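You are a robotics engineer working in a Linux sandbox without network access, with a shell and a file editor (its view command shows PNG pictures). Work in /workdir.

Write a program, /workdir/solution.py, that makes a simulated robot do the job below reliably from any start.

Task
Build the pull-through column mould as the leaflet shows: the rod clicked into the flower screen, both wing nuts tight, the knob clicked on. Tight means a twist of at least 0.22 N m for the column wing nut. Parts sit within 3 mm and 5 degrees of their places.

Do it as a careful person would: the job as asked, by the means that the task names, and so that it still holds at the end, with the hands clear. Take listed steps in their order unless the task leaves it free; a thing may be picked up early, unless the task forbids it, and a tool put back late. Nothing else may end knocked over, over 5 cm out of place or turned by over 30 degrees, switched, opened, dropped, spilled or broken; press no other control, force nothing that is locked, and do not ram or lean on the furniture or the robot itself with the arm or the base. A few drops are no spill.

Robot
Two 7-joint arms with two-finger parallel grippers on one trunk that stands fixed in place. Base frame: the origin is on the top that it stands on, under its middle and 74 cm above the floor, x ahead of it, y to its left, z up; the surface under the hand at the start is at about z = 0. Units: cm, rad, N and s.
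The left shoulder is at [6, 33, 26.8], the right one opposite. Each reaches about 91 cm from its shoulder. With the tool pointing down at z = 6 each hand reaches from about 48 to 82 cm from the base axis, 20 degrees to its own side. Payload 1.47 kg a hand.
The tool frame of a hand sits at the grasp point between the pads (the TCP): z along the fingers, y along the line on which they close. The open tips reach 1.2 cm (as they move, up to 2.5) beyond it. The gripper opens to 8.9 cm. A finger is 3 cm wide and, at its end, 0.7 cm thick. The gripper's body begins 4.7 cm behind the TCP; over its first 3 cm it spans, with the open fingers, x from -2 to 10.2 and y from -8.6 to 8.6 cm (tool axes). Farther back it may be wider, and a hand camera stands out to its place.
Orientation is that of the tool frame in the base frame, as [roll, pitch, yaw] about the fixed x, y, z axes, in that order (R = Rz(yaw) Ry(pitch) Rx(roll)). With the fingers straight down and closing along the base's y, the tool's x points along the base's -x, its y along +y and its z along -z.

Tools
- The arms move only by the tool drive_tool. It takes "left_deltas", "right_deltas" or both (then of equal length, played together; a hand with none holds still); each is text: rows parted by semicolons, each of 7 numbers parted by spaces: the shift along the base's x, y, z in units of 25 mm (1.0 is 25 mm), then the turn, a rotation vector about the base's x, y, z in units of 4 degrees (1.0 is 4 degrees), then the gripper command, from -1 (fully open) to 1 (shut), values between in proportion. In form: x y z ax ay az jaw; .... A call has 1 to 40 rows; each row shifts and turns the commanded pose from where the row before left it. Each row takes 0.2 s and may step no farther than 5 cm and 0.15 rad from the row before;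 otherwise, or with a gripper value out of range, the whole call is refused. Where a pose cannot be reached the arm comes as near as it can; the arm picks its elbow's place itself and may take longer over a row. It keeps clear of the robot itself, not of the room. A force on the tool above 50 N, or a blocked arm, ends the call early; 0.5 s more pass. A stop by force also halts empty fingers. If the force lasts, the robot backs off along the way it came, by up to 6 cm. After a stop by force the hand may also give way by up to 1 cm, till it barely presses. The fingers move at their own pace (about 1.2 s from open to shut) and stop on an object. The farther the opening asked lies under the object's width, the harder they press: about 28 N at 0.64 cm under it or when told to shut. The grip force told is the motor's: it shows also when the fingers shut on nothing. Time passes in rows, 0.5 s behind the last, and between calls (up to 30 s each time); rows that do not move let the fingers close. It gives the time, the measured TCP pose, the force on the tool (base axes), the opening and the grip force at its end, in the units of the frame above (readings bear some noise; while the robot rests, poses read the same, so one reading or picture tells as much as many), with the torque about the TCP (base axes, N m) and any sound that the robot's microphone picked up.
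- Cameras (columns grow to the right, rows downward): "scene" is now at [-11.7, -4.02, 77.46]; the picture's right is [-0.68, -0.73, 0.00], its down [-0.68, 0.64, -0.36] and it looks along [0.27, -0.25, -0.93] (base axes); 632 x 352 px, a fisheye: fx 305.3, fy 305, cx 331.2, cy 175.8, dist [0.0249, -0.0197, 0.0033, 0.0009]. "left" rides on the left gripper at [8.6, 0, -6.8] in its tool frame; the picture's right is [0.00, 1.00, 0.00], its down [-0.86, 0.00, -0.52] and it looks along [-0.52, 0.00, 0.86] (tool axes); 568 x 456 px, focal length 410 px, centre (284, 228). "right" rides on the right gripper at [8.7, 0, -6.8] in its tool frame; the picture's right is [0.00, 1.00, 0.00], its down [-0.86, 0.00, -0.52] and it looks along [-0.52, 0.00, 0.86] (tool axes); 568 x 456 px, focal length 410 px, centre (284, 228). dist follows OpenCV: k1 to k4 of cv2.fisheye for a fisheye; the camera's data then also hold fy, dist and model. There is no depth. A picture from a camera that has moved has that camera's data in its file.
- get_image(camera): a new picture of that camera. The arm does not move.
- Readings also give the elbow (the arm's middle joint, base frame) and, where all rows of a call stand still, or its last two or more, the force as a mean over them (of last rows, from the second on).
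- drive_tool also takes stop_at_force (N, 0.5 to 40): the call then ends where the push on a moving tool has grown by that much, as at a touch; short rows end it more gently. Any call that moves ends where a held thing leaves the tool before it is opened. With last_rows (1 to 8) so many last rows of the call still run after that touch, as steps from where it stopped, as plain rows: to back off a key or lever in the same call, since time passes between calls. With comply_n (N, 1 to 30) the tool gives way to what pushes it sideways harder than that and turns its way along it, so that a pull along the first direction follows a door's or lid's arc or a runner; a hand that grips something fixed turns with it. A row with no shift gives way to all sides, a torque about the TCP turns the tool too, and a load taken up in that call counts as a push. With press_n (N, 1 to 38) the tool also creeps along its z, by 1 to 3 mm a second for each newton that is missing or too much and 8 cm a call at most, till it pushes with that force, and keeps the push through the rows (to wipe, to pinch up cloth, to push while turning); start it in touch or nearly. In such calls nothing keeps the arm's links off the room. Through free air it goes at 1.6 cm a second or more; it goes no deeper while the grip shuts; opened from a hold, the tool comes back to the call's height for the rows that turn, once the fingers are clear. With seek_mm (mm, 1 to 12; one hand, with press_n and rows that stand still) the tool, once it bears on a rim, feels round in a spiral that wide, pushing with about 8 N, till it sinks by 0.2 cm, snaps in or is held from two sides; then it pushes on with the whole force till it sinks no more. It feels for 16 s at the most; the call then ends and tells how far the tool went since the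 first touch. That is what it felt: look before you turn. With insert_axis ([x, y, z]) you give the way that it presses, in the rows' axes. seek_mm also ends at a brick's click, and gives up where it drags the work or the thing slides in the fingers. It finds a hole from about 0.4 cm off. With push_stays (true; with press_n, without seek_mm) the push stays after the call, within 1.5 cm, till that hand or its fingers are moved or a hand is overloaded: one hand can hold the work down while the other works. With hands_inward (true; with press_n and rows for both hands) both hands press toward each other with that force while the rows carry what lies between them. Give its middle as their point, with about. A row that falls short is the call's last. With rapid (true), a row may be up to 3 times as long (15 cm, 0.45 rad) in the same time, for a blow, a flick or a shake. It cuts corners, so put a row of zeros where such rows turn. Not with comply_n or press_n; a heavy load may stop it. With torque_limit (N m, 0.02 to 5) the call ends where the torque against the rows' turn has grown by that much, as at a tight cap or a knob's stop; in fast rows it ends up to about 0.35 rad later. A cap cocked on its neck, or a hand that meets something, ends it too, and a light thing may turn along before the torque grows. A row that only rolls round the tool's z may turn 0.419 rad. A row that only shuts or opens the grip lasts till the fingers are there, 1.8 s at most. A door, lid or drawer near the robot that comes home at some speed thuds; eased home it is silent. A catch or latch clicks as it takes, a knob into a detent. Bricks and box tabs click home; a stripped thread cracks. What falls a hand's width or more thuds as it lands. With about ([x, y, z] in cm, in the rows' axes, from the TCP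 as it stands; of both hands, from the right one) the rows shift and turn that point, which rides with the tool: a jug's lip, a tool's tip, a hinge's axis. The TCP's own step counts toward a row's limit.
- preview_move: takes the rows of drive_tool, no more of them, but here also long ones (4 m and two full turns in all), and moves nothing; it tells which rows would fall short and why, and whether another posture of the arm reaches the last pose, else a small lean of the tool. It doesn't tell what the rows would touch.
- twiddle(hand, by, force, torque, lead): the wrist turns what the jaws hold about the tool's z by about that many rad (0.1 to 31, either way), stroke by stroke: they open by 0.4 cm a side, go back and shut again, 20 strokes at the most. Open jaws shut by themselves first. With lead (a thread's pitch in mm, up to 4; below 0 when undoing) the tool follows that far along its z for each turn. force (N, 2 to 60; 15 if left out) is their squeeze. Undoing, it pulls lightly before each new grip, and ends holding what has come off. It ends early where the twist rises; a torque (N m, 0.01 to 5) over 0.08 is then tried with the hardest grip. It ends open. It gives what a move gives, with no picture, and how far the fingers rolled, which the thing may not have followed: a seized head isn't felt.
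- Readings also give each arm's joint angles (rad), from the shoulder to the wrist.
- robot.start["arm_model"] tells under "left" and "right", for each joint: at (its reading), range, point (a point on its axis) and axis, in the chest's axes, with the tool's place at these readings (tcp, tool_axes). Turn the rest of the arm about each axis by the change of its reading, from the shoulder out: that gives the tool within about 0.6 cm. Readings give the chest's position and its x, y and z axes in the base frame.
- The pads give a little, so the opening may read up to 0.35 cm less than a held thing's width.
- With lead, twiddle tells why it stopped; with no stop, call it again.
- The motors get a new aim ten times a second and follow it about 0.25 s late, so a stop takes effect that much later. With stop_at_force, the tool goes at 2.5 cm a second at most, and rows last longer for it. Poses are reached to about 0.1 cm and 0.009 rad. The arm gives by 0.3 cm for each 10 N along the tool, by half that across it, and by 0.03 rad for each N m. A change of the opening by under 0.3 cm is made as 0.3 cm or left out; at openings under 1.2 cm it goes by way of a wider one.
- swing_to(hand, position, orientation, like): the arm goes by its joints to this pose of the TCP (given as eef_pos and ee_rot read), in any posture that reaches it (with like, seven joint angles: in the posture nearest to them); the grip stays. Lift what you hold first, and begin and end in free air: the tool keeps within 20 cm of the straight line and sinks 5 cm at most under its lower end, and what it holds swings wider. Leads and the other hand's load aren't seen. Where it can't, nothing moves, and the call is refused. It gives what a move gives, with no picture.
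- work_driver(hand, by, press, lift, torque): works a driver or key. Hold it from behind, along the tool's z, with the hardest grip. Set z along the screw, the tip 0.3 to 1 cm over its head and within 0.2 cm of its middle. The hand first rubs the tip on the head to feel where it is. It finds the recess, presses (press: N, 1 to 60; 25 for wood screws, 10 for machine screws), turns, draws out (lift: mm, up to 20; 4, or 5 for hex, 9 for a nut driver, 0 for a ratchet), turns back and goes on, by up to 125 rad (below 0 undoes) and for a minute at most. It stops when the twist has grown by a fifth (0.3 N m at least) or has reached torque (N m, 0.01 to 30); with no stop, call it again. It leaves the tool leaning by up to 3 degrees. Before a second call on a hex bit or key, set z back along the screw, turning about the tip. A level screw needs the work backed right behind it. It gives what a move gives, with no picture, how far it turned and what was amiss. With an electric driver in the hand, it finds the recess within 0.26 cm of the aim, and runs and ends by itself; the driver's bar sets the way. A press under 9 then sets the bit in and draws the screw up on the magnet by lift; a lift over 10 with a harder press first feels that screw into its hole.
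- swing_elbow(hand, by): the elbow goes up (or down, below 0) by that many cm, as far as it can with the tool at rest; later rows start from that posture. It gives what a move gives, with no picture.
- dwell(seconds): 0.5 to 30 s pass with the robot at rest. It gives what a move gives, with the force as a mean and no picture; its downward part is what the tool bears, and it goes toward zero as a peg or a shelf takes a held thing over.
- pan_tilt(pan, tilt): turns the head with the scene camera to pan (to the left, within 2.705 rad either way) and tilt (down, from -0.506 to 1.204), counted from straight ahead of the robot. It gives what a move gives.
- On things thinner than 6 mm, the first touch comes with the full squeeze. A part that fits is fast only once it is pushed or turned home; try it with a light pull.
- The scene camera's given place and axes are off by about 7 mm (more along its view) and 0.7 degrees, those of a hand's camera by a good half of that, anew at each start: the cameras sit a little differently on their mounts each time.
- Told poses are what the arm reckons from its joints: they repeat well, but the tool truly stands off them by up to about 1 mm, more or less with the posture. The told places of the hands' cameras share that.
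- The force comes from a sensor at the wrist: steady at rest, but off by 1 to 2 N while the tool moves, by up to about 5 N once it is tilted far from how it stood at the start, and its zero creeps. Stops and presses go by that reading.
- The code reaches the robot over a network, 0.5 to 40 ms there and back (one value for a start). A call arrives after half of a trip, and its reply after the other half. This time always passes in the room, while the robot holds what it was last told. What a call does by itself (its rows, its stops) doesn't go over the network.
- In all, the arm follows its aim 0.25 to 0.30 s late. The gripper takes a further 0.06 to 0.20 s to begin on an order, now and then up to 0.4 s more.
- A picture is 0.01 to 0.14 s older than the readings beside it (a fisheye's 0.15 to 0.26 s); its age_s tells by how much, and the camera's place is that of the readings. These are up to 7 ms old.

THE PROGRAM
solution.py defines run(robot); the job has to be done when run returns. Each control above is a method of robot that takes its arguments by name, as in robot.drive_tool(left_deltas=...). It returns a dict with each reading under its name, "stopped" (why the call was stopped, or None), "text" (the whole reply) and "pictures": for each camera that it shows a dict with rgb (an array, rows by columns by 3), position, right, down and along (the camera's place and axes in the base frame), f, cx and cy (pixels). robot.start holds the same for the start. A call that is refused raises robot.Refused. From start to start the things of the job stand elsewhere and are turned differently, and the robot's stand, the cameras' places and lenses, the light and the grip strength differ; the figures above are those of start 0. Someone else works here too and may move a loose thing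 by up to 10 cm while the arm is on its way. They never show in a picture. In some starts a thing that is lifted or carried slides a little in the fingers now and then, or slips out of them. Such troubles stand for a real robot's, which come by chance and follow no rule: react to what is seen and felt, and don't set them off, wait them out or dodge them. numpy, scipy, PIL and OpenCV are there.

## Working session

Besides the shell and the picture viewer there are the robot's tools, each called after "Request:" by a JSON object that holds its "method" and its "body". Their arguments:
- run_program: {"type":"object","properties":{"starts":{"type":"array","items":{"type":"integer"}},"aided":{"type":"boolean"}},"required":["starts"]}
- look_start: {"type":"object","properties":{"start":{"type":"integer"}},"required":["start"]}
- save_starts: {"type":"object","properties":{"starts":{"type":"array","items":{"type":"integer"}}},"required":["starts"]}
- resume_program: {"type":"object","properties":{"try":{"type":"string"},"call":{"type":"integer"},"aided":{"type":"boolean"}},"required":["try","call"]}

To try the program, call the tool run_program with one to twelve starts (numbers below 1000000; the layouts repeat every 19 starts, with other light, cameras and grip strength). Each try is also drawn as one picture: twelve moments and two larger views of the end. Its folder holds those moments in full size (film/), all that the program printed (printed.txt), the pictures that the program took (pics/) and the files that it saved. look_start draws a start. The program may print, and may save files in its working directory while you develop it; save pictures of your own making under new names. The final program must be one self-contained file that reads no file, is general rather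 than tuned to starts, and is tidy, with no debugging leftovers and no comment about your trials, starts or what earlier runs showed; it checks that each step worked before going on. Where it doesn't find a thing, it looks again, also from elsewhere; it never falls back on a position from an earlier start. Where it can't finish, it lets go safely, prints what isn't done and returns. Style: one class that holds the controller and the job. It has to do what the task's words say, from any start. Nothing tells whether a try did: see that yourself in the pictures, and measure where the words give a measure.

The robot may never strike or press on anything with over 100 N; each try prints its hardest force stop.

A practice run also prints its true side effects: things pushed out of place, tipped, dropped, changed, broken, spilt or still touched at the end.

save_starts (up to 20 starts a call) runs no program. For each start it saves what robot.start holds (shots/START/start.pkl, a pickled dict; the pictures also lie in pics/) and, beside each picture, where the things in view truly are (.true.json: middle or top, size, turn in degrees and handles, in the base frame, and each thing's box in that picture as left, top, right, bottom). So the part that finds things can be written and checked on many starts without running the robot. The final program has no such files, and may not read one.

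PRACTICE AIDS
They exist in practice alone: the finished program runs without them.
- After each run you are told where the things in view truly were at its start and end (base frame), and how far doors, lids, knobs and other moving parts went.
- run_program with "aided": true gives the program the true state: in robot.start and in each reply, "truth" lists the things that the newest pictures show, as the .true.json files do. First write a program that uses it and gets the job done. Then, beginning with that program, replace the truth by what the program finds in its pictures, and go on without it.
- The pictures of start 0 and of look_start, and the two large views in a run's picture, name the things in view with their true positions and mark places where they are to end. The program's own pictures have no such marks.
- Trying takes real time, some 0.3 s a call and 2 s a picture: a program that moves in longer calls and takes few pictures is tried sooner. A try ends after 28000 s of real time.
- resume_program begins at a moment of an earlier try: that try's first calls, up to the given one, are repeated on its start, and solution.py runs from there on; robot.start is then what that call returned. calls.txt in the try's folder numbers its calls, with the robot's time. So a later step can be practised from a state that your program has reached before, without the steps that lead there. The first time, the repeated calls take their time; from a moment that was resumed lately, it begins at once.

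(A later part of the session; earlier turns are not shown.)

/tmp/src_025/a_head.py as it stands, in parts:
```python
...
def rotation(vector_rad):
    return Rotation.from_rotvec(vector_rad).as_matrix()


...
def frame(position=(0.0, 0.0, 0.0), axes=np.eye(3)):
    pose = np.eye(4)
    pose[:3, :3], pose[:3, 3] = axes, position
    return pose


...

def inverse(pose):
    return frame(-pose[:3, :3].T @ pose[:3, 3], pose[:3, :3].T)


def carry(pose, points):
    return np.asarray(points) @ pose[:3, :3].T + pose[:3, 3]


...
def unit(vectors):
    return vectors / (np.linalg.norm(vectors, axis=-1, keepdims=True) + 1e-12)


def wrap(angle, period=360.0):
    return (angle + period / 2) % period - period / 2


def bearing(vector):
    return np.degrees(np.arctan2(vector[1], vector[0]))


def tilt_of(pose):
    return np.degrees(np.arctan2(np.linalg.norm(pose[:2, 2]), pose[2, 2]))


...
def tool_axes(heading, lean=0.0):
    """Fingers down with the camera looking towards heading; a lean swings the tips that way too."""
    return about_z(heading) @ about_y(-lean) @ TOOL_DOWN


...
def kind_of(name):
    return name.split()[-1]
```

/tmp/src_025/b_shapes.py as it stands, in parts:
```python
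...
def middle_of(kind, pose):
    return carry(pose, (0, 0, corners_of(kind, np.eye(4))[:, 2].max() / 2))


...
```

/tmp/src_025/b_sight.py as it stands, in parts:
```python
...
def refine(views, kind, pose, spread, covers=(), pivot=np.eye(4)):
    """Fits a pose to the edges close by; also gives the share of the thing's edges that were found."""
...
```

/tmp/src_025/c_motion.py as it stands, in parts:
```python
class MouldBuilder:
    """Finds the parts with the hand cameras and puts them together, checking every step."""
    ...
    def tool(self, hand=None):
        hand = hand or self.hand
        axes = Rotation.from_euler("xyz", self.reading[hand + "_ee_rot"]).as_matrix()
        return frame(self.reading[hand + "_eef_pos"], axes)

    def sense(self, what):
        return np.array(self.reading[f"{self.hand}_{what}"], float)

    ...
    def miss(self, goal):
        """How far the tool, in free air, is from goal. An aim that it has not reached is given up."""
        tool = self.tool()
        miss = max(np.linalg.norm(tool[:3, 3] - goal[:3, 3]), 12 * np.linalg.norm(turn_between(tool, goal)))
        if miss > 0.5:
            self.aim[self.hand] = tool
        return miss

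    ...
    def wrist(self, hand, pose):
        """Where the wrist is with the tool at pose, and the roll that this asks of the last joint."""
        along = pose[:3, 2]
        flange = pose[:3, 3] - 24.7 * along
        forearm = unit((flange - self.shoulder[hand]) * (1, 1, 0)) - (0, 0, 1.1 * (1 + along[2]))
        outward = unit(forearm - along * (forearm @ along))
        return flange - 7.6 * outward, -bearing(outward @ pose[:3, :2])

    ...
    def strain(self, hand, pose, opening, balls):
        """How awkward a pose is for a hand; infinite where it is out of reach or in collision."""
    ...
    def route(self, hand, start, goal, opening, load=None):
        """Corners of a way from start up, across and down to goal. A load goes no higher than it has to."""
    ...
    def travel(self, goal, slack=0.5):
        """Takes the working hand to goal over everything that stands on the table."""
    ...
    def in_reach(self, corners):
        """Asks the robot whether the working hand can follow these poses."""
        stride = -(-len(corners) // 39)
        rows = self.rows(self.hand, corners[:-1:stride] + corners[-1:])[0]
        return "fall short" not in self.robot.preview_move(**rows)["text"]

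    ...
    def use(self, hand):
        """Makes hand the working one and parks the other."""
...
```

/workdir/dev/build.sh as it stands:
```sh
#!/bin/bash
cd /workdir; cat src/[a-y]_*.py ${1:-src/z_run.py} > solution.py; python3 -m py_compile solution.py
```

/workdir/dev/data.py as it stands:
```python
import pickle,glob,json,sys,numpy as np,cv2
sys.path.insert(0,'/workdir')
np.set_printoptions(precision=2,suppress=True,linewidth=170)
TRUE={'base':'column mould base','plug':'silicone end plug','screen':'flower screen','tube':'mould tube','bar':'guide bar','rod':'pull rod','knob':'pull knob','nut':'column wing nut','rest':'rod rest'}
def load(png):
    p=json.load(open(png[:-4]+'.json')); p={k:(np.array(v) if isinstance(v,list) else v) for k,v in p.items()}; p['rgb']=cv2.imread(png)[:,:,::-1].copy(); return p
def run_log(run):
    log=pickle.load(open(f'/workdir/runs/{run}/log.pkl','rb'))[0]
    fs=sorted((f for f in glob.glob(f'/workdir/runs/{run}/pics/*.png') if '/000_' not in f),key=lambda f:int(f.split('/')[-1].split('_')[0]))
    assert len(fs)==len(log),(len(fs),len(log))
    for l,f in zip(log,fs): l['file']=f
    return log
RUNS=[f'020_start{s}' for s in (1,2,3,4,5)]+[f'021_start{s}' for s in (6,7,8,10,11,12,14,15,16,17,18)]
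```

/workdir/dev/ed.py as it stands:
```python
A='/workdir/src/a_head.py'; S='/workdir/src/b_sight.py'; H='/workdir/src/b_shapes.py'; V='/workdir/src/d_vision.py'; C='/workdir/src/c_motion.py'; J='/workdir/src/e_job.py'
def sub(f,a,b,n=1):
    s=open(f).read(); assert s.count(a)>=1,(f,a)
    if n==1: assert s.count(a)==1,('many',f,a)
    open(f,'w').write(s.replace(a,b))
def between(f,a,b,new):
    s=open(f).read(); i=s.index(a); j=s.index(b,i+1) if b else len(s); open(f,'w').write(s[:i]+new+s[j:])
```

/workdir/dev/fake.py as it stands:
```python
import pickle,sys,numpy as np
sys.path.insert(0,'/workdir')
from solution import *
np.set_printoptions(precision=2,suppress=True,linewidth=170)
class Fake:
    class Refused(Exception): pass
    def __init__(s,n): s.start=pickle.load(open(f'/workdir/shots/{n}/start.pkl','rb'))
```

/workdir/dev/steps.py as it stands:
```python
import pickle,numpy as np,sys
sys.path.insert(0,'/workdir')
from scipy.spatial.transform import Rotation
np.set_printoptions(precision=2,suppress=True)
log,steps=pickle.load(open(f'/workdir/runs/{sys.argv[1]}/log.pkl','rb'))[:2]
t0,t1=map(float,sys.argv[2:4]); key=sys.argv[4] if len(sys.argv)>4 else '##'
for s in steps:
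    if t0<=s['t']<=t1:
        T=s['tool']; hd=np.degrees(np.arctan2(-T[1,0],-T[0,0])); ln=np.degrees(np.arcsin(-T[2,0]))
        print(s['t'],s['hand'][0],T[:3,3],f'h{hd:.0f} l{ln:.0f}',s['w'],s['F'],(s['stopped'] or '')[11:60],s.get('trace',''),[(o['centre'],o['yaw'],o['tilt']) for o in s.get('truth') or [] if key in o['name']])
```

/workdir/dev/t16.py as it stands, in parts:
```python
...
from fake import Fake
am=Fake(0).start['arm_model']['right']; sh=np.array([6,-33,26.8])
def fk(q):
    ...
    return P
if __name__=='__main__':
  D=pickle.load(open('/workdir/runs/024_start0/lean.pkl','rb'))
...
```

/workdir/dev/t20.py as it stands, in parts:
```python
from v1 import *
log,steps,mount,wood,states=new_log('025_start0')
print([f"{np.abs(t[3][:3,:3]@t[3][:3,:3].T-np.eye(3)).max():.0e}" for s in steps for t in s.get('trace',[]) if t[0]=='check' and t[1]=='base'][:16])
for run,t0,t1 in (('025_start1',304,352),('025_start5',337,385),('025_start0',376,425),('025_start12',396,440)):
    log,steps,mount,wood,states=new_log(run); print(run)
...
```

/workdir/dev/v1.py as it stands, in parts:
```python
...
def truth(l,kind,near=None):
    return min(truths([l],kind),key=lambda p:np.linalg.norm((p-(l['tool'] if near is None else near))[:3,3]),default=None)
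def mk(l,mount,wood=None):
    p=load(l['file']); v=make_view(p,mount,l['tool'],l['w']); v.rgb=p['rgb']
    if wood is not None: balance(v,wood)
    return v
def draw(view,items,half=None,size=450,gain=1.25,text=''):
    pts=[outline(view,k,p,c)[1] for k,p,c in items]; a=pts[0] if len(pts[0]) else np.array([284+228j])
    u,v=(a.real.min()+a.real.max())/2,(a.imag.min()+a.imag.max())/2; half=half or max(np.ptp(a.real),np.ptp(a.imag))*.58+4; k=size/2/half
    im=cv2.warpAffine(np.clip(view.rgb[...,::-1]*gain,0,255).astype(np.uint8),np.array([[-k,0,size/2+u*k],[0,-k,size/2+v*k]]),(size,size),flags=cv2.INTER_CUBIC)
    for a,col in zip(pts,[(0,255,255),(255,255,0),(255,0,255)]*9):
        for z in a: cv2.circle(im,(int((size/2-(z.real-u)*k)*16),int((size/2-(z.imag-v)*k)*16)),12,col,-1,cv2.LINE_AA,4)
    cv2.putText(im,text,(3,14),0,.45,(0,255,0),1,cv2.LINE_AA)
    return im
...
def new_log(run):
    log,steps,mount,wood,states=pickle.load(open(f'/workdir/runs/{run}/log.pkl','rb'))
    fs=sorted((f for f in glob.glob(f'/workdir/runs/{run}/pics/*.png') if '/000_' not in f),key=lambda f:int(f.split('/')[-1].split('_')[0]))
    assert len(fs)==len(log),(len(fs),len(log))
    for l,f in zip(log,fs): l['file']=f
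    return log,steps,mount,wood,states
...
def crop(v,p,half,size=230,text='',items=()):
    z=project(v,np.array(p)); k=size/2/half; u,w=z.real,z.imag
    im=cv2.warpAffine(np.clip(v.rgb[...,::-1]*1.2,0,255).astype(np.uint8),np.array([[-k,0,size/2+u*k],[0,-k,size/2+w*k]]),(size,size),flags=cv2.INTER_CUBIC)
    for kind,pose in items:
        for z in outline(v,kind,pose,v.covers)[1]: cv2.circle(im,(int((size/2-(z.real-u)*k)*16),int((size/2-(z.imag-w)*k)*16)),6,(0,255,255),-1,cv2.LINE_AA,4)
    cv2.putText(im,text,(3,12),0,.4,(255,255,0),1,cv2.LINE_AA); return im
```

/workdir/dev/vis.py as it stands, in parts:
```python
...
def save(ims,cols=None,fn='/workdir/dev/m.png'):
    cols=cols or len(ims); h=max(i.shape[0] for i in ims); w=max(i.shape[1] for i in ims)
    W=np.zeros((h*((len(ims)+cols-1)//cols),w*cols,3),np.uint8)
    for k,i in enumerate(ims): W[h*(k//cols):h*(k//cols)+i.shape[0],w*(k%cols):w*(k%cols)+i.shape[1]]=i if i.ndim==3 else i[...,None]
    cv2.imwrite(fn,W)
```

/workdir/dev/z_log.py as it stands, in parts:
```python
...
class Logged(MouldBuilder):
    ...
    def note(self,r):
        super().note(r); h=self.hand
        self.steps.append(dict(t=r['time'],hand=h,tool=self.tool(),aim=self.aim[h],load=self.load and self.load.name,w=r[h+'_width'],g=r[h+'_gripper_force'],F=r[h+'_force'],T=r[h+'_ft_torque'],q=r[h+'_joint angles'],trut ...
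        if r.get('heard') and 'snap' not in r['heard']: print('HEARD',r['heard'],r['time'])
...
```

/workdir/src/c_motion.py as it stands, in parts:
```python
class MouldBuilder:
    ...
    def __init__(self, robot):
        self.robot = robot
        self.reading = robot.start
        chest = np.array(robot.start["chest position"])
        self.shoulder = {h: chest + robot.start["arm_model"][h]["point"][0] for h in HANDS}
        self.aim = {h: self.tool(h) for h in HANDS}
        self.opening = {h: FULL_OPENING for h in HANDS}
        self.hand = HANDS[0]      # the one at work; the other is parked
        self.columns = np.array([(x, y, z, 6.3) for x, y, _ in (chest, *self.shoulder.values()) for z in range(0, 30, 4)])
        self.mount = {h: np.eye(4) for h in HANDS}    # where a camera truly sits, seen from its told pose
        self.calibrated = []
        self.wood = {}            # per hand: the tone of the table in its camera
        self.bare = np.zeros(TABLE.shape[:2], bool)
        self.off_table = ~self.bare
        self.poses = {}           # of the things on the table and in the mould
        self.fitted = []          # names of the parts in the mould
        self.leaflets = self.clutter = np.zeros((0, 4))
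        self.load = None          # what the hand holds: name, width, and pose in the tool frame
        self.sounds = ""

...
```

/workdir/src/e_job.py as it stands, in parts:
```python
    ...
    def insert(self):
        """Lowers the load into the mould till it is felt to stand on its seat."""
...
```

```bash
cd /workdir/dev && sed -n 1,22p t16.py; cat > t21.py <<'E'
from v1 import *
S=pickle.load(open(glob.glob('/workdir/shots/*/start.pkl')[0],'rb'))
def fk(h,q):
    m=S['arm_model'][h]; T=np.eye(4); P=[]
    for a,p,at,qq in zip(m['axis'],m['point'],m['at'],q):
        P.append(carry(T,p)); R=rotation(np.array(a)*(qq-at)); T=T@frame(np.array(p)-R@p,R)
    return np.array(P+[carry(T,m['tcp'])])+S['chest position']
if __name__=='__main__':
  print(S['arm_model']['right']['range'])
  for run in ('025_start5','025_start0','025_start1'):
    steps=pickle.load(open(f'/workdir/runs/{run}/log.pkl','rb'))[1]; print(run); last={}
    for s in steps:
        for o in s['truth'] or []:
            if any(k in o['name'] for k in ('leaflet','rest','mould base')) or (run[-1]=='1' and 'tube' in o['name']):
                n=o['name']
                if n in last and np.linalg.norm(np.subtract(o['centre'],last[n][0]))>.25: print(' ',n,last[n],'->',o['centre'],s['t'])
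                last[n]=(o['centre'],s['t'])
    low=[(s['t'],fk(s['hand'],s['q']),s) for s in steps if tilt_of(s['tool'])<130]; tl=-99
    for t,P,s in low:
        if t-tl>40 and s['tool'][2,3]<13.5 and t<(420 if run[-1]=='5' else 9999): tl=t; print('   ',t,s['hand'][0],s['load'],'elbow',P[3].round(),'wrist',P[5].round(),'j7',P[6].round(),'tcp',P[7].round(),'tilt',round(tilt_of(s['tool'])))
E
python3 t21.py
```

```text
from t14 import *
from fake import Fake
am=Fake(0).start['arm_model']['right']; sh=np.array([6,-33,26.8])
def fk(q):
    T=np.eye(4); P=[]
    for a,p,ax,x in zip(am['at'],am['point'],am['axis'],q):
        P.append(carry(T,p)+(0,0,26.79)); R=rotation(np.array(ax)*(x-a)); T=T@frame(p-R@p,R)
    return P
if __name__=='__main__':
  D=pickle.load(open('/workdir/runs/024_start0/lean.pkl','rb'))
  for r,roll,lean,q,e,p in D:
    if abs(lean) in (30,75) and q: continue
    along=p[:3,2]; fl=p[:3,3]-24.7*along; out=[]
    for k in (0,.7,1.5):
        o=unit((fl-sh)*(1,1,0))-(0,0,k*(1+along[2])); o=unit(o-along*(o@along)); w=fl-7.6*o
        out.append(f"{-bearing(o@p[:3,:2]):.0f}"+(f"/{np.linalg.norm(fk(q)[5]-w):.0f}" if q else ''))
    print(r,roll,lean,q and np.degrees(q).round().astype(int),e and round(e[2]),f'span {np.linalg.norm(w-sh):.0f}',*out)
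[[-3.05433, 3.05433], [-2.02458, 2.05949], [-3.05433, 3.05433], [-0.05236, 3.15905], [-3.05433, 3.05433], [-1.65806, 3.10669], [-3.05433, 3.05433]]
025_start5
  rod rest ([37.8, -0.5, 1.8], 365.3) -> [37.4, -0.5, 1.8] 366.5
  rod rest ([37.6, -0.4, 1.8], 383.8) -> [37.3, -0.4, 1.8] 384.5
  rod rest ([37.2, -0.5, 1.8], 391.1) -> [37.5, -0.3, 1.8] 391.9
  rod rest ([37.1, -0.3, 1.8], 416.9) -> [37.6, -0.4, 1.8] 417.6
  rod rest ([37.7, -0.4, 1.8], 421.2) -> [37.2, -0.6, 1.8] 422.1
  rod rest ([37.1, -0.6, 1.8], 429.0) -> [37.6, -0.2, 1.8] 430.0
  rod rest ([37.6, -0.1, 1.8], 434.3) -> [37.5, -0.7, 1.8] 435.1
  rod rest ([37.5, -0.7, 1.8], 438.6) -> [37.4, -0.3, 1.8] 439.6
  rod rest ([37.4, -0.1, 1.8], 444.6) -> [36.8, -0.3, 1.8] 445.3
    79.0 r plug elbow [  7. -27.  56.] wrist [10. -5. 29.] j7 [14. -0. 18.] tcp [25.  1.  9.] tilt 129
    209.8 r screen elbow [ 4. -9. 44.] wrist [14.  5. 13.] j7 [22. -2.  7.] tcp [ 31. -14.   9.] tilt 83
    302.9 r rod elbow [ -1. -12.  47.] wrist [14. 12. 26.] j7 [21. 10. 16.] tcp [29. -0.  9.] tilt 119
    366.5 r rod elbow [ 2. -5. 36.] wrist [12.  8.  5.] j7 [21.  4. 12.] tcp [35.  0. 13.] tilt 90
    406.7 r rod elbow [ 3. -5. 36.] wrist [12.  8.  5.] j7 [21.  4. 12.] tcp [35.  0. 12.] tilt 90
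025_start0
  soap stamp leaflet ([56.7, 33.5, 13.3], 563.9) -> [64.0, 51.2, 13.3] 568.8
  rod rest ([38.7, -3.8, 1.8], 563.9) -> [41.0, -6.2, 1.8] 576.8
    116.2 l plug elbow [33. 41. 18.] wrist [23.  7. 13.] j7 [21. -5. 13.] tcp [  9. -15.  13.] tilt 90
    223.0 l screen elbow [ 7.  5. 36.] wrist [ -4. -19.  13.] j7 [  6. -17.   7.] tcp [ 20. -11.   9.] tilt 83
    329.3 r rod elbow [ 13. -29.  56.] wrist [ 34. -15.  31.] j7 [ 40. -14.  21.] tcp [45. -3. 11.] tilt 128
    408.0 l rod elbow [26. 16. 41.] wrist [12. -7. 19.] j7 [22. -8. 13.] tcp [36. -4. 13.] tilt 90
    484.3 l tube elbow [30. 22. 40.] wrist [ 28. -10.  24.] j7 [31. -3. 14.] tcp [36. 10. 10.] tilt 105
    648.4 r tube elbow [ 25. -20.  46.] wrist [46.  5. 32.] j7 [40.  7. 21.] tcp [28.  4. 13.] tilt 122
    756.5 r bar elbow [ -6. -60.  33.] wrist [ 24. -57.  14.] j7 [ 34. -51.   9.] tcp [ 41. -38.   9.] tilt 91
    817.9 r bar elbow [ 28. -21.  43.] wrist [42.  7. 28.] j7 [37.  5. 17.] tcp [28. -5.  9.] tilt 120
    890.8 r bar elbow [  5. -28.  56.] wrist [ 24. -23.  27.] j7 [ 27. -17.  17.] tcp [25. -4.  9.] tilt 120
    957.6 r bar elbow [ 18. -11.  43.] wrist [47.  0. 28.] j7 [42.  3. 17.] tcp [29.  4.  9.] tilt 120
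    1022.3 r bar elbow [ -5. -16.  49.] wrist [ 5.  8. 26.] j7 [13. 11. 17.] tcp [25.  5.  9.] tilt 120
    1087.1 r bar elbow [ 17. -16.  49.] wrist [ 7. 10. 28.] j7 [13. 10. 17.] tcp [25.  5.  9.] tilt 120
    1157.4 r bar elbow [ 11. -16.  51.] wrist [ 7. 10. 27.] j7 [13. 11. 17.] tcp [25.  5.  9.] tilt 120
    1222.7 r bar elbow [  7. -16.  51.] wrist [ 7.  9. 27.] j7 [13. 11. 17.] tcp [25.  5.  9.] tilt 120
    1288.7 r bar elbow [  2. -16.  51.] wrist [ 6.  9. 27.] j7 [13. 10. 17.] tcp [25.  5.  9.] tilt 120
    1353.8 r bar elbow [ -4. -16.  49.] wrist [ 6.  8. 26.] j7 [13. 11. 17.] tcp [25.  5.  9.] tilt 120
    1420.5 r bar elbow [ 29. -30.  45.] wrist [18. -3. 26.] j7 [21.  5. 17.] tcp [34.  9.  9.] tilt 120
    1588.8 r first nut elbow [-23. -27.  25.] wrist [  1. -49.  12.] j7 [ 13. -50.   9.] tcp [ 25. -42.   6.] tilt 101
    2605.8 r first nut elbow [ 10. -31.  56.] wrist [ 27. -26.  25.] j7 [ 28. -20.  15.] tcp [25. -7.  8.] tilt 118
    2704.9 r second nut elbow [  5. -10.  46.] wrist [ 24. -17.  17.] j7 [ 27. -26.   9.] tcp [ 24. -40.   6.] tilt 103
    3040.9 r knob elbow [16. -9. 41.] wrist [10. 17. 18.] j7 [17. 11.  9.] tcp [26. -0.  6.] tilt 99
025_start1
  rod rest ([33.2, -3.1, 1.8], 114.3) -> [33.2, -2.8, 2.1] 121.5
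  rod rest ([33.2, -2.8, 2.1], 121.5) -> [33.2, -3.1, 1.8] 122.2
  mould tube ([31.7, 10.9, 6.0], 123.0) -> [25.8, 17.4, 2.9] 130.0
  rod rest ([33.2, -3.1, 1.8], 385.2) -> [33.5, -3.2, 1.8] 390.2
    260.3 l rod elbow [29. 52. 23.] wrist [31. 17. 18.] j7 [29.  5. 18.] tcp [21. -5. 10.] tilt 121
    336.6 r rod elbow [ -3. -13.  47.] wrist [ 8.  7. 19.] j7 [18.  5. 13.] tcp [31. -2. 13.] tilt 90
    378.8 r rod elbow [ -2. -13.  47.] wrist [ 8.  7. 20.] j7 [18.  6. 13.] tcp [31. -2. 13.] tilt 90
```

```bash
cd /workdir/dev && cat > t22.py <<'E'
from v1 import *
log,steps,mount,wood,states=new_log('025_start0'); ims=[]
for s in steps:
    if 1623<s['t']<1648 or 1850<s['t']<1866:
        o=[o for o in s['truth'] if 'wing nut' in o['name'] and np.linalg.norm(o['centre']-s['tool'][:3,3])<9]
        print(s['t'],s['tool'][:3,3],round(tilt_of(s['tool'])),s['w'],s['g'],s['F'],(s['stopped'] or '')[:25],[(o['centre'],o['tilt'],o['yaw']) for o in o],[(round(t[2],2),middle_of('nut',t[3]),round(tilt_of(t[3]))) for t in s.get('trace',[]) if t[0]=='check'])
for l in log:
    if 1623<l['t']<2000 and l['tool'][2,3]<4:
        v=mk(l,mount[l['hand']],wood[l['hand']]); p=l['poses']['first nut']
        ims.append(crop(v,middle_of('nut',p),150,330,str(l['t']),[('nut',p)]))
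save(ims[:8],4)
E
python3 t22.py
```

```text
1628.4 [ 30.61 -40.62  30.97] 180 6.08 0.1 [-0.9, 0.2, -0.5]  [] []
1634.9 [ 31.31 -41.16   6.46] 140 6.08 0.0 [-1.1, -0.8, -0.2]  [([30.5, -40.6, 0.8], 90, -121.0)] []
1635.7 [ 31.34 -41.15   6.48] 140 6.08 0.0 [-1.4, -0.7, 0.0]  [([30.5, -40.6, 0.8], 90, -121.0)] [(np.float64(0.46), array([ 30.57, -40.7 ,   0.8 ]), 90)]
1636.5 [ 31.32 -41.3    5.49] 140 6.08 0.0 [-1.6, -1.0, -0.5]  [([30.5, -40.6, 0.8], 90, -121.0)] []
1638.0 [ 31.35 -41.27   3.36] 140 6.08 0.1 [-1.5, -0.9, -0.6]  [([30.5, -40.6, 0.8], 90, -121.0)] []
1638.8 [ 31.35 -41.31   3.12] 140 6.08 0.0 [-1.5, -0.9, -0.3]  [([30.5, -40.6, 0.8], 90, -121.0)] []
1639.5 [ 31.36 -41.31   3.13] 140 6.08 0.2 [-1.4, -1.0, -0.3]  [([30.5, -40.6, 0.8], 90, -121.0)] [(np.float64(0.33), array([ 30.67, -40.82,   0.8 ]), 90)]
1641.0 [ 31.36 -41.31   3.12] 140 2.67 0.2 [-1.5, -0.9, -0.4]  [([30.3, -40.1, 0.8], 90, -107.0)] []
1642.3 [ 31.36 -41.31   3.12] 140 6.08 0.0 [-1.5, -0.9, -0.3]  [([30.3, -40.1, 0.8], 90, -107.0)] []
1643.2 [ 31.36 -41.35   6.48] 140 6.08 0.0 [-1.3, -0.8, -0.3]  [([30.3, -40.1, 0.8], 90, -107.0)] []
1855.0 [ 31.75 -40.16   6.35] 174 6.08 0.1 [-1.1, -0.4, -0.4]  [([30.3, -39.6, 0.8], 90, -101.0)] []
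1855.8 [ 31.75 -40.16   6.33] 174 6.08 0.1 [-1.1, -0.4, -0.4]  [([30.3, -39.6, 0.8], 90, -101.0)] [(np.float64(0.52), array([ 30.33, -39.7 ,   0.8 ]), 90)]
1856.6 [ 31.81 -40.22   5.35] 174 6.08 0.1 [-1.0, -0.3, -0.4]  [([30.3, -39.6, 0.8], 90, -101.0)] []
1858.1 [ 31.8  -40.28   3.15] 174 6.08 0.1 [-1.2, -0.3, -0.4]  [([30.3, -39.6, 0.8], 90, -101.0)] []
1858.9 [ 31.85 -40.3    2.86] 174 6.08 0.0 [-1.0, -0.2, -0.3]  [([30.3, -39.6, 0.8], 90, -101.0)] []
1859.6 [ 31.86 -40.29   2.87] 174 6.08 0.1 [-1.0, -0.2, -0.3]  [([30.3, -39.6, 0.8], 90, -101.0)] [(np.float64(0.46), array([ 30.37, -39.73,   0.8 ]), 90)]
1861.0 [ 31.87 -40.29   2.92] 174 2.76 1.8 [-0.6, -1.0, 1.3]  [([30.3, -39.3, 0.8], 92, -98.0)] []
1862.3 [ 31.85 -40.28   2.9 ] 174 6.12 0.0 [-1.0, -0.1, -0.4]  [([30.3, -39.3, 0.8], 90, -99.0)] []
1863.3 [ 31.77 -40.23   6.35] 174 6.12 0.2 [-1.0, -0.3, -0.2]  [([30.3, -39.3, 0.8], 90, -99.0)] []
```

```bash
cd /workdir/dev && cat > t23.py <<'E'
from t21 import *
steps=pickle.load(open(f'/workdir/runs/{sys.argv[1]}/log.pkl','rb'))[1]
for s in steps:
    if float(sys.argv[2])<s['t']<float(sys.argv[3]):
        P=fk(s['hand'],s['q']); print(s['call'],s['t'],s['hand'][0],s['load'],np.degrees(s['q']).round().astype(int),'el',P[3].round(),'wr',P[5].round(),'tcp',P[7].round(),round(tilt_of(s['tool'])),[(o['centre'],o['tilt']) for o in s['truth'] or [] if sys.argv[4] in o['name']])
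E
python3 t23.py 025_start0 533 578 tube; sed -n '300,304p' ../runs/025_start0/calls.txt | cut -c1-260; ls ../runs/025_start0
```

```text
357 534.9 l None [-10  90  91 118 -89 131   1] el [36. 33. 27.] wr [32. -2. 28.] tcp [35.  7.  4.] 140 [([36.3, 10.8, 2.9], 90)]
358 535.7 l None [-10  90  91 118 -89 131   1] el [36. 33. 27.] wr [32. -2. 27.] tcp [35.  7.  3.] 140 [([36.3, 10.8, 2.9], 90)]
359 536.4 l None [-10  90  91 118 -89 131   1] el [36. 33. 27.] wr [32. -2. 27.] tcp [35.  7.  3.] 140 [([36.3, 10.8, 2.9], 90)]
360 537.1 l None [-10  90  91 118 -89 131   1] el [36. 33. 27.] wr [32. -2. 27.] tcp [35.  7.  3.] 140 [([36.3, 10.8, 2.9], 90)]
362 538.6 l None [-10  90  91 118 -89 131   1] el [36. 33. 27.] wr [32. -2. 27.] tcp [35.  7.  3.] 140 [([36.3, 10.8, 2.9], 90)]
363 540.1 l tube [ -9  87  96 117 -84 134   1] el [36. 33. 29.] wr [32. -2. 32.] tcp [35.  7.  8.] 140 [([36.3, 10.8, 7.4], 90)]
364 540.8 l tube [ -9  87  96 117 -84 134   1] el [36. 33. 29.] wr [32. -2. 32.] tcp [35.  7.  8.] 140 [([36.3, 10.8, 7.4], 90)]
366 545.7 l tube [-84  99  83 167 -91  48  -9] el [14. 61. 22.] wr [26. 28. 25.] tcp [27.  5. 14.] 130 [([27.0, 4.1, 10.9], 0)]
367 546.4 l tube [-84  99  83 167 -91  48  -9] el [14. 61. 22.] wr [26. 28. 25.] tcp [27.  5. 14.] 130 [([27.1, 4.1, 10.9], 0)]
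369 547.4 l tube [-84  98  80 167 -93  47 -10] el [14. 61. 22.] wr [26. 28. 24.] tcp [27.  5. 13.] 130 [([27.1, 4.1, 9.7], 0)]
370 548.2 l tube [-84  98  80 167 -93  47 -10] el [14. 61. 22.] wr [26. 28. 24.] tcp [27.  5. 13.] 130 [([27.1, 4.1, 9.7], 0)]
371 548.9 l tube [-84  98  80 167 -93  47 -10] el [14. 61. 22.] wr [26. 28. 24.] tcp [27.  5. 13.] 130 [([27.1, 4.1, 9.7], 0)]
372 549.6 l tube [-84  98  80 167 -93  47 -10] el [14. 61. 22.] wr [26. 28. 24.] tcp [27.  5. 13.] 130 [([27.2, 4.0, 9.7], 0)]
373 550.4 l tube [-84  98  80 167 -93  47 -10] el [14. 61. 22.] wr [26. 28. 24.] tcp [27.  5. 13.] 130 [([27.1, 4.0, 9.7], 0)]
374 555.1 l tube [ -84   98   70  166 -102   44  -12] el [14. 61. 21.] wr [26. 28. 20.] tcp [27.  5. 10.] 130 [([27.1, 4.1, 6.0], 0)]
375 556.3 l None [ -84   98   70  166 -102   44  -12] el [14. 61. 21.] wr [26. 28. 20.] tcp [27.  5. 10.] 130 [([27.1, 4.1, 6.0], 0)]
376 557.4 l None [-89  96  73 168 -95  44 -16] el [11. 62. 22.] wr [25. 30. 21.] tcp [27.  6. 11.] 130 [([27.1, 4.1, 6.0], 0)]
377 558.1 l None [-89  96  75 168 -93  45 -16] el [11. 62. 22.] wr [25. 30. 22.] tcp [27.  6. 11.] 130 [([27.1, 4.1, 6.0], 0)]
378 558.9 l None [-89  96  75 168 -93  45 -16] el [11. 62. 22.] wr [25. 30. 22.] tcp [27.  6. 12.] 130 [([27.1, 4.1, 6.0], 0)]
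379 559.8 l None [-89  96  75 168 -93  45 -16] el [11. 62. 22.] wr [25. 30. 22.] tcp [27.  6. 12.] 130 [([27.1, 4.1, 6.0], 0)]
380 560.5 l None [-89  96  75 168 -93  45 -16] el [11. 62. 22.] wr [25. 30. 22.] tcp [27.  6. 12.] 130 [([27.1, 4.1, 6.0], 0)]
382 561.3 l None [-89  96  75 168 -93  45 -16] el [11. 62. 22.] wr [25. 30. 22.] tcp [27.  6. 12.] 130 [([27.1, 4.1, 6.0], 0)]
383 562.1 l None [-89  96  75 168 -93  45 -16] el [11. 62. 22.] wr [25. 30. 22.] tcp [27.  6. 12.] 130 [([27.1, 4.1, 6.0], 0)]
385 563.9 l None [-89  96  75 168 -93  45 -16] el [11. 62. 22.] wr [25. 30. 22.] tcp [27.  6. 12.] 130 [([27.1, 4.1, 6.0], 0)]
386 568.8 l None [-14  10   0  80   0  90   0] el [16. 35. 55.] wr [49. 44. 63.] tcp [56. 46. 38.] 180 [([48.5, 5.5, 2.9], 90)]
387 571.0 l None [-77  10  -4  80   1  90  -1] el [ 8. 43. 55.] wr [14. 77. 63.] tcp [15. 84. 38.] 180 [([48.5, 5.5, 2.9], 90)]
388 572.8 r None [-84 -18  -2 111  -1  88   1] el [  5. -29.  56.] wr [  8. -63.  63.] tcp [  8. -71.  38.] 180 [([48.5, 5.5, 2.9], 90)]
389 574.8 r None [-28 -18  -1 110   0  88   0] el [  2. -31.  56.] wr [ 33. -48.  63.] tcp [ 39. -51.  38.] 180 [([48.5, 5.5, 2.9], 90)]
390 576.8 r None [ 29 -18   0 110   0  88   0] el [  2. -35.  56.] wr [ 33. -18.  63.] tcp [ 39. -15.  38.] 180 [([48.5, 5.5, 2.9], 90)]
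300 426.9 s preview_move
301 428.8 s drive_tool
302 431.5 s drive_tool
303 432.3 s drive_tool
304 432.3 s get_image
calls.txt
film
film.png
log.pkl
pics
printed.txt
solution.py
```

```bash
cd /workdir/dev && cat > t24.py <<'E'
from t21 import *
for r in sorted(glob.glob('/workdir/runs/'+sys.argv[1]+'*')):
    steps=pickle.load(open(f'{r}/log.pkl','rb'))[1]; o=[]
    for s in steps:
        P=fk(s['hand'],s['q']); n=unit(np.cross((0,0,1),P[5]-P[0])); o.append((abs((P[3]-P[0])@n),np.degrees(abs(s['q'][2])),np.degrees(s['q'][3]),P[3][2],P[5][2]))
    o=np.array(o); print(r[-12:],'side',np.percentile(o[:,0],[50,90,100]).round(),'J3',np.percentile(o[:,1],[50,90,100]).round(),'J4max',o[:,2].max().round(),'minz',o[:,3:].min(0).round())
E
python3 t24.py 022; python3 t24.py 025
cat > z_elbow.py <<'E'


import pickle
class X(MouldBuilder):
    log=[]
    def drive(self,steps,**o):
        q0=self.sense('joint angles'); a=self.aim[self.hand]; r=super().drive(steps,**o)
        self.log.append(('drive',q0,a,steps,self.sense('joint angles'),self.tool())); return r
def run(robot):
    m=X(robot); m.hand='left'; m.use('right'); rng=np.random.default_rng(1); m.leaflets=np.array([(63,y,z,6) for y in range(-60,40,5) for z in (10,22)],float)
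    for i in range(36):
        while True:
            g=frame((rng.uniform(15,48),rng.uniform(-45,12),32),tool_axes(rng.uniform(0,360),rng.choice([0,0,-25,-50,50,-70,-90,90])))
            if np.isfinite(m.strain('right',g,8.9,m.leaflets)) and g[:2,2]@unit(g[:2,3]-m.shoulder['right'][:2])<.15-.8*g[2,2]: break
        ok=m.in_reach(m.route('right',m.aim['right'],g,8.9))
        if not ok: print(i,'no'); continue
        m.travel(g,np.inf); miss=m.miss(g); q=m.sense('joint angles'); e=m.sense('elbow'); t=m.reading['time']
        try:
            m.note(robot.swing_elbow(hand='right',by=30)); txt=m.reading['text'].split('\n')[0][:150]
        except robot.Refused as x: txt='REF '+str(x)[:150]
        m.log.append(('swing',q,m.sense('joint angles'),m.tool()))
        print(i,round(tilt_of(g)),f'{miss:.1f} {m.miss(g):.1f}',np.degrees(q).round().astype(int),e.round(),np.degrees(m.sense('joint angles')).round().astype(int),m.sense('elbow').round(),round(m.reading['time']-t,1),txt if i<5 or 'REF' in txt else '')
    pickle.dump(m.log,open('elbow.pkl','wb'))
E
cd .. && python3 - <<'E'
import sys; sys.path.insert(0,'dev')
from ed import *
sub(A,"""def inverse(pose):
    return frame(-pose[:3, :3].T @ pose[:3, 3], pose[:3, :3].T)
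""","""def inverse(pose):
    return np.linalg.inv(pose)
""")
E
dev/build.sh dev/z_elbow.py
```

```text
/022_start10 side [10. 20. 25.] J3 [28. 62. 97.] J4max 171.0 minz [42. 26.]
/022_start11 side [ 1. 10. 21.] J3 [ 7. 21. 31.] J4max 153.0 minz [45. 28.]
/022_start13 side [ 2. 11. 20.] J3 [ 29.  43. 126.] J4max 178.0 minz [45. 23.]
/022_start16 side [ 2.  7. 20.] J3 [18. 29. 34.] J4max 179.0 minz [45. 26.]
/022_start17 side [ 2. 10. 21.] J3 [ 9. 28. 33.] J4max 171.0 minz [45. 28.]
s/022_start4 side [ 5. 23. 29.] J3 [27. 59. 89.] J4max 181.0 minz [33. 26.]
s/022_start8 side [ 7. 19. 23.] J3 [ 7. 24. 36.] J4max 179.0 minz [44. 28.]
s/022_start9 side [17. 27. 30.] J3 [ 43.  83. 124.] J4max 180.0 minz [27. 27.]
s/025_start0 side [ 8. 24. 30.] J3 [ 33. 103. 164.] J4max 181.0 minz [18. 12.]
s/025_start1 side [ 9. 22. 28.] J3 [ 27.  92. 149.] J4max 178.0 minz [23.  8.]
/025_start12 side [12. 23. 29.] J3 [ 35. 113. 175.] J4max 181.0 minz [20. 10.]
s/025_start5 side [ 6. 17. 29.] J3 [19. 57. 90.] J4max 153.0 minz [24.  5.]
```

Request:
{"method": "run_program", "body": {"starts": [0], "aided": true}}

```text
start 0: the program ran to its end; ended at 221 s after 110 calls; force stops 0; side effects: none; picture: runs/026_start0/film.png
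truly, at the start (base frame, cm): column mould base middle [38.9, -21.6, 8.5], turned -66.0 degrees; silicone end plug middle [14.7, -19.4, 1.0], turned 129.0 degrees; flower screen middle [24.1, -10.0, 1.1], turned 160.0 degrees; mould tube middle [38.2, 9.7, 6.0], turned -138.0 degrees; guide bar middle [39.7, -39.1, 0.6], turned -5.0 degrees; pull rod middle [38.5, -3.7, 9.0], turned -62.0 degrees; pull knob middle [50.2, -24.6, 1.4], turned -151.0 degrees; column wing nut middle [19.4, -32.5, 1.0], turned -132.0 degrees; rod rest middle [38.5, -3.7, 1.8], turned -62.0 degrees; letter i block middle [29.8, 16.5, 1.2], turned -90.0 degrees; column mould leaflet middle [63.2, -25.2, 13.3], turned -90.0 degrees; letter k block middle [23.3, 16.5, 1.2], turned 90.0 degrees; letter e block middle [29.8, 22.0, 1.2], turned -90.0 degrees; letter o block middle [23.3, 22.0, 1.2], turned -90.0 degrees
truly, at the end (base frame, cm): column mould base middle [38.9, -21.6, 8.5], turned -66.0 degrees; silicone end plug middle [14.7, -19.4, 1.0], turned 129.0 degrees; flower screen middle [24.1, -10.0, 1.1], turned 160.0 degrees; mould tube middle [38.2, 9.7, 6.0], turned -138.0 degrees; guide bar middle [39.7, -39.1, 0.6], turned -5.0 degrees; pull rod middle [38.5, -3.7, 9.0], turned -62.0 degrees; pull knob middle [50.2, -24.6, 1.4], turned -151.0 degrees; column wing nut middle [28.5, -40.4, 1.0], turned -168.0 degrees; column wing nut middle [19.4, -32.5, 1.0], turned -132.0 degrees; rod rest middle [38.5, -3.7, 1.8], turned -62.0 degrees; letter i block middle [29.8, 16.5, 1.2], turned -90.0 degrees; letter k block middle [23.3, 16.5, 1.2], turned 90.0 degrees; letter e block middle [29.8, 22.0, 1.2], turned -90.0 degrees; letter o block middle [23.3, 22.0, 1.2], turned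 -90.0 degrees; stamp holder middle [26.8, 33.5, 1.8], turned -90.0 degrees; soap stamp leaflet middle [56.7, 33.5, 13.3], turned -90.0 degrees
9  122   93   35  123 -156] [ 19. -34.  54.] [-175  -14  138   94   32  121 -152] [ 17. -36.  54.] 1.1 
15 180 0.1 0.1 [-135   55  164  142  -14   92  -34] [ -8. -49.  48.] [-143   54  167  142  -10   91  -39] [-10. -46.  48.] 1.0 
16 155 0.1 0.1 [-153   77  145  148  -19   84  -38] [-17. -48.  37.] [-174   66  154  149   -3   80  -56] [-18. -38.  43.] 1.1 
17 180 0.1 0.1 [-92  26 153 123 -12  80  10] [  8. -42.  55.] [-110   23  167  124   -6   79    4] [  5. -40.  56.] 1.1 
18 130 0.1 0.1 [-72  57 107 120  -7  64 -73] [ 18. -54.  44.] [ -95   15  111  118   37   76 -107] [ 10. -39.  56.] 1.4 
19 180 0.1 0.1 [-122   50  163  139  -14   89  -13] [ -3. -50.  49.] [-129   48  167  139  -10   88  -17] [ -5. -48.  50.] 0.9 
20 110 0.1 0.1 [-86  81 110 143  -3  66 -75] [ 13. -61.  33.] [-146   18  150  138   51   96 -127] [  3. -38.  56.] 2.0 
21 no
22 180 0.1 0.1 [-145   76  167  147  -13  108  106] [-16. -50.  39.] [-167   72  175  148   -5  105   88] [-20. -39.  41.] 1.1 
23 155 0.1 0.1 [-43  84 130 122 -34 112 -69] [ 30. -50.  33.] [-135   25  169  125   14   96 -134] [  1. -39.  56.] 2.2 
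24 180 0.1 0.1 [-96  14 151 114  -7  78 131] [  8. -36.  56.] [-96  14 151 114  -7  78 131] [  8. -36.  56.] 0.8 
25 130 0.1 0.1 [-70  -3 158 107 -37 103 129] [  6. -26.  56.] [-70  -3 158 107 -37 103 129] [  6. -26.  56.] 0.8 
26 130 0.1 0.1 [ 21  51  56  46 -57 146 -22] [ 27. -20.  43.] [ 38  41  10  50 -32 133 -34] [ 24. -18.  45.] 1.5 
27 130 0.1 0.1 [ 63 -70  14 162 -37  87 -89] [ -7. -55.  42.] [ 80 -67   5 160 -45  98 -79] [  1. -57.  43.] 1.1 
28 155 0.1 0.1 [ 14 -41  15 141 -14  71  73] [ -9. -35.  52.] [ 28 -39   5 140 -22  74  80] [ -7. -39.  53.] 1.0 
29 130 0.1 0.1 [ 34   2 -49 105 -10 122 -15] [ 12. -34.  56.] [ 34   2 -49 105 -10 122 -15] [ 12. -34.  56.] 0.8 
30 90 0.1 0.1 [ 65  20 -47 114  62 134  33] [ 15. -22.  53.] [ 53  17 -32 115  60 130  36] [ 16. -24.  54.] 1.0 
31 90 0.1 0.1 [ 175  -64 -106   89   23  108 -105] [ 33. -30.  39.] [ 175  -63 -106   89   23  108 -105] [ 33. -30.  39.] 0.8 
32 155 0.1 0.1 [  92  -18  -88  101    4   92 -120] [ 12. -42.  55.] [  92  -12  -92  101    9   93 -125] [ 12. -39.  56.] 0.9 
33 155 0.1 0.1 [ -6 -45  -8 147 -10  53  10] [-11. -32.  51.] [ -6 -45  -8 147 -10  53  10] [-11. -32.  51.] 0.8 
34 180 0.1 0.1 [ 41 -38 -15 134  -9  83 -75] [ -4. -43.  53.] [ 23 -37  -3 134  -1  82 -83] [ -6. -39.  53.] 1.1 
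35 180 0.1 0.1 [ 31  -2  21 104   0  78 -32] [  8. -29.  56.] [ 31  -2  21 104   0  78 -32] [  8. -29.  56.] 0.9
```

```bash
cd /workdir/dev && head -c 1900 ../runs/026_start0/printed.txt; cat > t25.py <<'E'
from t21 import *
from fake import Fake
m=MouldBuilder(Fake(0))
L=pickle.load(open('/workdir/runs/026_start0/elbow.pkl','rb'))
print([(round(tilt_of(l[3])),round(np.linalg.norm(fk('right',l[2])[5]-m.wrist('right',l[3])[0]),1),round(np.degrees(l[2][6])-m.wrist('right',l[3])[1])) for l in L if l[0]=='swing'])
E
python3 t25.py | sed 's/np.float64//g'
```

```text
0 90 0.1 0.1 [ 54  -7  28 140 -45 124 -34] [  5. -31.  56.] [ 54  -7  28 140 -45 124 -34] [  5. -31.  56.] 0.9 time: 16.7
1 90 0.1 0.1 [ 62 -74 -81 144  18  78 -98] [ -3. -60.  36.] [  29   -7  -60  138   52  117 -141] [  7. -38.  56.] 1.9 time: 26.7
2 130 0.1 0.1 [  -6  -60  -29  152   23  102 -106] [-17. -33.  45.] [ -30  -52  -14  150   30  111 -123] [-12. -24.  49.] 1.1 time: 30.4
3 155 0.1 0.0 [-12 -55  66 116  33  73  40] [-15. -24.  45.] [ 29 -17  48 118 -12  65  75] [ -0. -32.  56.] 1.6 time: 37.0
4 180 0.1 0.1 [ 28  -9  18 111   3  78   4] [  6. -31.  57.] [ 28  -9  18 111   3  78   5] [  6. -31.  57.] 0.8 time: 39.7
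5 130 0.1 0.1 [ 63 -57 -27 155  28  72 -89] [ -2. -54.  47.] [  30  -48   -5  152   45   88 -107] [-10. -42.  50.] 1.3 
6 130 0.1 0.1 [  8 -50  26 152 -32  72 -87] [-14. -34.  49.] [ 39 -43   4 149 -46  86 -72] [ -7. -43.  52.] 1.3 
7 180 0.1 0.1 [-17 -25  12 125   5  80 144] [ -1. -30.  56.] [-17 -25  12 125   5  80 144] [ -1. -30.  56.] 0.8 
8 155 0.1 0.1 [  29   11    6   90   24   84 -105] [ 15. -27.  55.] [  29   11    6   90   24   84 -105] [ 15. -27.  55.] 0.8 
9 130 0.1 0.1 [ -27  -53  -37  147   20   91 -103] [-14. -26.  48.] [ -62  -40  -13  145   33  103 -122] [ -2. -20.  52.] 1.3 
10 130 0.1 0.1 [-77 -65  89  65  17 116  98] [ 5. -6. 39.] [-98 -36 151  65 -21 117 127] [ 12. -13.  48.] 1.7 
11 180 0.1 0.1 [-32  47 111 105 -44  94 -84] [ 26. -40.  48.] [ -91    7  142  108   -4   77 -115] [  9. -33.  56.] 1.8 
12 130 0.1 0.1 [-161   57  125  140    7   74  -85] [-14. -45.  45.] [-173   44  133  139   20   77  -98] [-11. -39.  50.] 1.0 
13 180 0.1 0.0 [-108  -11  146   90    6   80 -102] [ 12. -24.  55.] [-108  -11  146   90    6   80 -102] [ 12. -25.  55.] 0.9 
14 130 0.1 0.1 [-162  -19  122   93   35  123 -156] [ 19. -34.  54.] [-175  -14  138   94   32  121 -152] [ 17. -36.  54.] 1.1 
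15 180 0.1 0.1 [-135   55  164  142  -14   92  -34[(90, (0.4), -3), (90, (0.6), 5), (130, (2.0), 14), (155, (1.0), -7), (180, (0.3), -2), (130, (1.2), 9), (130, (0.9), -7), (179, (0.7), -5), (155, (0.1), -1), (130, (1.2), 9), (130, (1.9), -15), (180, (0.5), 4), (130, (3.5), 26), (180, (0.7), -5), (130, (0.7), -5), (180, (1.8), 14), (155, (4.6), 35), (180, (0.7), 5), (130, (1.0), 8), (180, (1.7), 13), (110, (1.0), 7), (180, (1.5), 11), (155, (0.3), 2), (180, (0.8), 6), (130, (0.2), -1), (130, (0.6), -5), (130, (2.1), -16), (155, (0.4), -3), (130, (0.2), -2), (90, (0.2), 1), (90, (5.9), 45), (155, (0.9), 7), (155, (0.9), 7), (180, (0.3), 2), (180, (0.1), 0)]
```

```bash
cd /workdir/dev && python3 steps.py 025_start0 554 569 | cut -c1-200; sed -n '372,388p' ../runs/025_start0/calls.txt | tr '\n' ';'; python3 - <<'E'
import pickle,sys
sys.path.insert(0,'/workdir')
steps=pickle.load(open('/workdir/runs/025_start0/log.pkl','rb'))[1]
for s in steps:
    if 555<s['t']<565: print(s['t'],s['aim'][:3,3].round(1),s['stopped'])
E
```

```text
555.1 l [27.13  4.57  9.58] h91 l-50 5.8 [0.9, 0.3, 0.2] row 21 (left hand): the force on the tool changed [('gap', 'tube', np.float64(0.13426920972498024))] []
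556.3 l [27.12  4.57  9.58] h91 l-50 7.84 [0.5, 0.3, -0.2]   []
557.4 l [27.1   6.13 10.88] h91 l-50 7.84 [0.8, 0.5, 0.0]   []
558.1 l [27.1   6.13 11.52] h91 l-50 7.84 [0.7, 0.6, -0.1]   []
558.9 l [27.11  6.13 11.51] h91 l-50 7.84 [0.8, 0.6, -0.2]   []
559.8 l [27.13  6.13 11.6 ] h91 l-50 8.88 [1.1, 0.8, -0.2]   []
560.5 l [27.14  6.13 11.6 ] h91 l-50 8.88 [1.2, 0.9, -0.5]   []
561.3 l [27.14  6.13 11.59] h91 l-50 8.88 [1.0, 0.6, -0.3]   []
562.1 l [27.14  6.13 11.59] h91 l-50 8.88 [0.8, 0.7, -0.3]  [('find', 'tube', np.float64(0.010742629881776437), array([[ 0.02, -0.  ,  1.  , 20.49],
       [ 1.  ,  0.  , -0.02, -0.78],
       [-0.  ,  1.  ,  0.  ,  2.88],
       [ 0.  ,  0.  ,  0.  ,  1.  ]]))] []
563.9 l [27.14  6.13 11.59] h91 l-50 8.88 [1.1, 0.8, -0.5]   []
568.8 l [56.39 45.68 38.04] h-166 l0 8.88 [1.1, 0.9, 0.2]   []
372 512.4 s drive_tool;373 513.1 s drive_tool;374 513.1 s get_image;375 516.5 s drive_tool;376 517.2 s drive_tool;377 517.2 s get_image;378 521.5 s preview_move;379 522.7 s drive_tool;380 530.4 s drive_tool;381 531.2 s drive_tool;382 531.2 s get_image;383 532.0 s drive_tool;384 534.9 s drive_tool;385 535.7 s drive_tool;386 536.4 s drive_tool;387 537.1 s drive_tool;388 537.1 s get_image;555.1 [27.1  4.6  8.8] stopped in row 21 (left hand): the force on the tool changed by as much as was asked; the commanded pose now lies on the row's line, as far along as the tool got
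556.3 [27.1  4.6  9.6] None
557.4 [27.1  6.1 10.9] None
558.1 [27.1  6.1 16.5] None
558.9 [21.3 -0.1 42.5] None
559.8 [27.1  6.1 11.5] None
560.5 [27.1  6.1 11.5] None
561.3 [32.7  8.1 42.5] None
562.1 [27.1  6.1 11.6] None
563.9 [27.1  6.1 38. ] None
```

```bash
cd /workdir/dev && cat > t26.py <<'E'
from v1 import *
ims=[]
for run in ('022_start13','022_start16','022_start4','022_start9'):
    log,steps,mount,wood,states=new_log(run)
    for i,l in enumerate(log):
        tr=[t for t in steps[l['step']].get('trace',[]) if t[0]=='check' and 'nut' in t[1] and t[3][2,3]>10]
        if tr:
            v=mk(l,mount[l['hand']],wood[l['hand']]); T=truth(l,'nut'); n=tr[0][1]
            cov=v.covers+[(kind_of(k),p) for k,p in l['poses'].items() if k!=n]
            print(run,l['t'],round(tr[0][2],2),(tr[0][3]-T)[:3,3],'yaw err guess/fit',[round(wrap(bearing(p[:3,0])-bearing(T[:3,0]),180)) for p in (l['poses'][n],tr[0][3])],'at truth',round(refine([v],'nut',T,(.1,.1,0,0,0,3),cov)[1],2))
            if tr[0][2]<.45: ims.append(draw(v,[('nut',tr[0][3],cov)],size=300,text=f"{run} {l['t']} {tr[0][2]:.2f}"))
save(ims[:8],4)
E
python3 t26.py
```

```text
022_start13 288.0 0.68 [-0.05 -0.08 -0.  ] yaw err guess/fit [-1, -1] at truth 0.68
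022_start13 389.8 0.74 [-0.01 -0.07  0.  ] yaw err guess/fit [5, 0] at truth 0.75
022_start13 433.2 0.37 [-0.04 -0.06  0.  ] yaw err guess/fit [-28, -20] at truth 0.61
022_start13 468.0 0.73 [-0.01 -0.   -0.  ] yaw err guess/fit [-1, 0] at truth 0.74
022_start13 573.4 0.73 [ 0.03 -0.    0.  ] yaw err guess/fit [4, 0] at truth 0.74
022_start13 615.6 0.62 [ 0.   -0.02  0.  ] yaw err guess/fit [-26, -1] at truth 0.62
022_start16 303.5 0.68 [ 0.1   0.04 -0.  ] yaw err guess/fit [0, 0] at truth 0.67
022_start16 409.8 0.64 [0.09 0.07 0.  ] yaw err guess/fit [6, 0] at truth 0.61
022_start16 457.0 0.27 [0.08 0.04 0.  ] yaw err guess/fit [-28, -22] at truth 0.55
022_start16 491.4 0.66 [ 0.09  0.02 -0.  ] yaw err guess/fit [0, 0] at truth 0.66
022_start16 596.1 0.66 [0.08 0.01 0.  ] yaw err guess/fit [4, 0] at truth 0.66
022_start16 642.1 0.57 [0.08 0.01 0.  ] yaw err guess/fit [-26, 0] at truth 0.59
022_start4 352.7 0.69 [ 0.1   0.04 -0.  ] yaw err guess/fit [-1, 0] at truth 0.69
022_start4 457.0 0.66 [0.13 0.05 0.  ] yaw err guess/fit [4, 0] at truth 0.66
022_start4 498.9 0.28 [0.09 0.04 0.  ] yaw err guess/fit [-26, -18] at truth 0.44
022_start4 589.9 0.61 [-0.05 -0.04 -0.  ] yaw err guess/fit [0, 0] at truth 0.61
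022_start4 692.4 0.6 [-0.04 -0.03  0.  ] yaw err guess/fit [6, -1] at truth 0.6
022_start4 739.0 0.31 [-0.04 -0.03  0.  ] yaw err guess/fit [-28, -21] at truth 0.61
022_start9 333.3 0.59 [ 0.06  0.09 -0.  ] yaw err guess/fit [-1, -1] at truth 0.59
022_start9 436.1 0.59 [0.05 0.09 0.  ] yaw err guess/fit [3, -1] at truth 0.59
022_start9 490.3 0.61 [0.08 0.04 0.  ] yaw err guess/fit [-25, 0] at truth 0.61
022_start9 556.9 0.61 [ 0.08  0.11 -0.  ] yaw err guess/fit [-1, -1] at truth 0.62
022_start9 656.9 0.62 [0.04 0.09 0.  ] yaw err guess/fit [6, -1] at truth 0.62
022_start9 709.5 0.28 [0.05 0.05 0.  ] yaw err guess/fit [-28, -21] at truth 0.62
```

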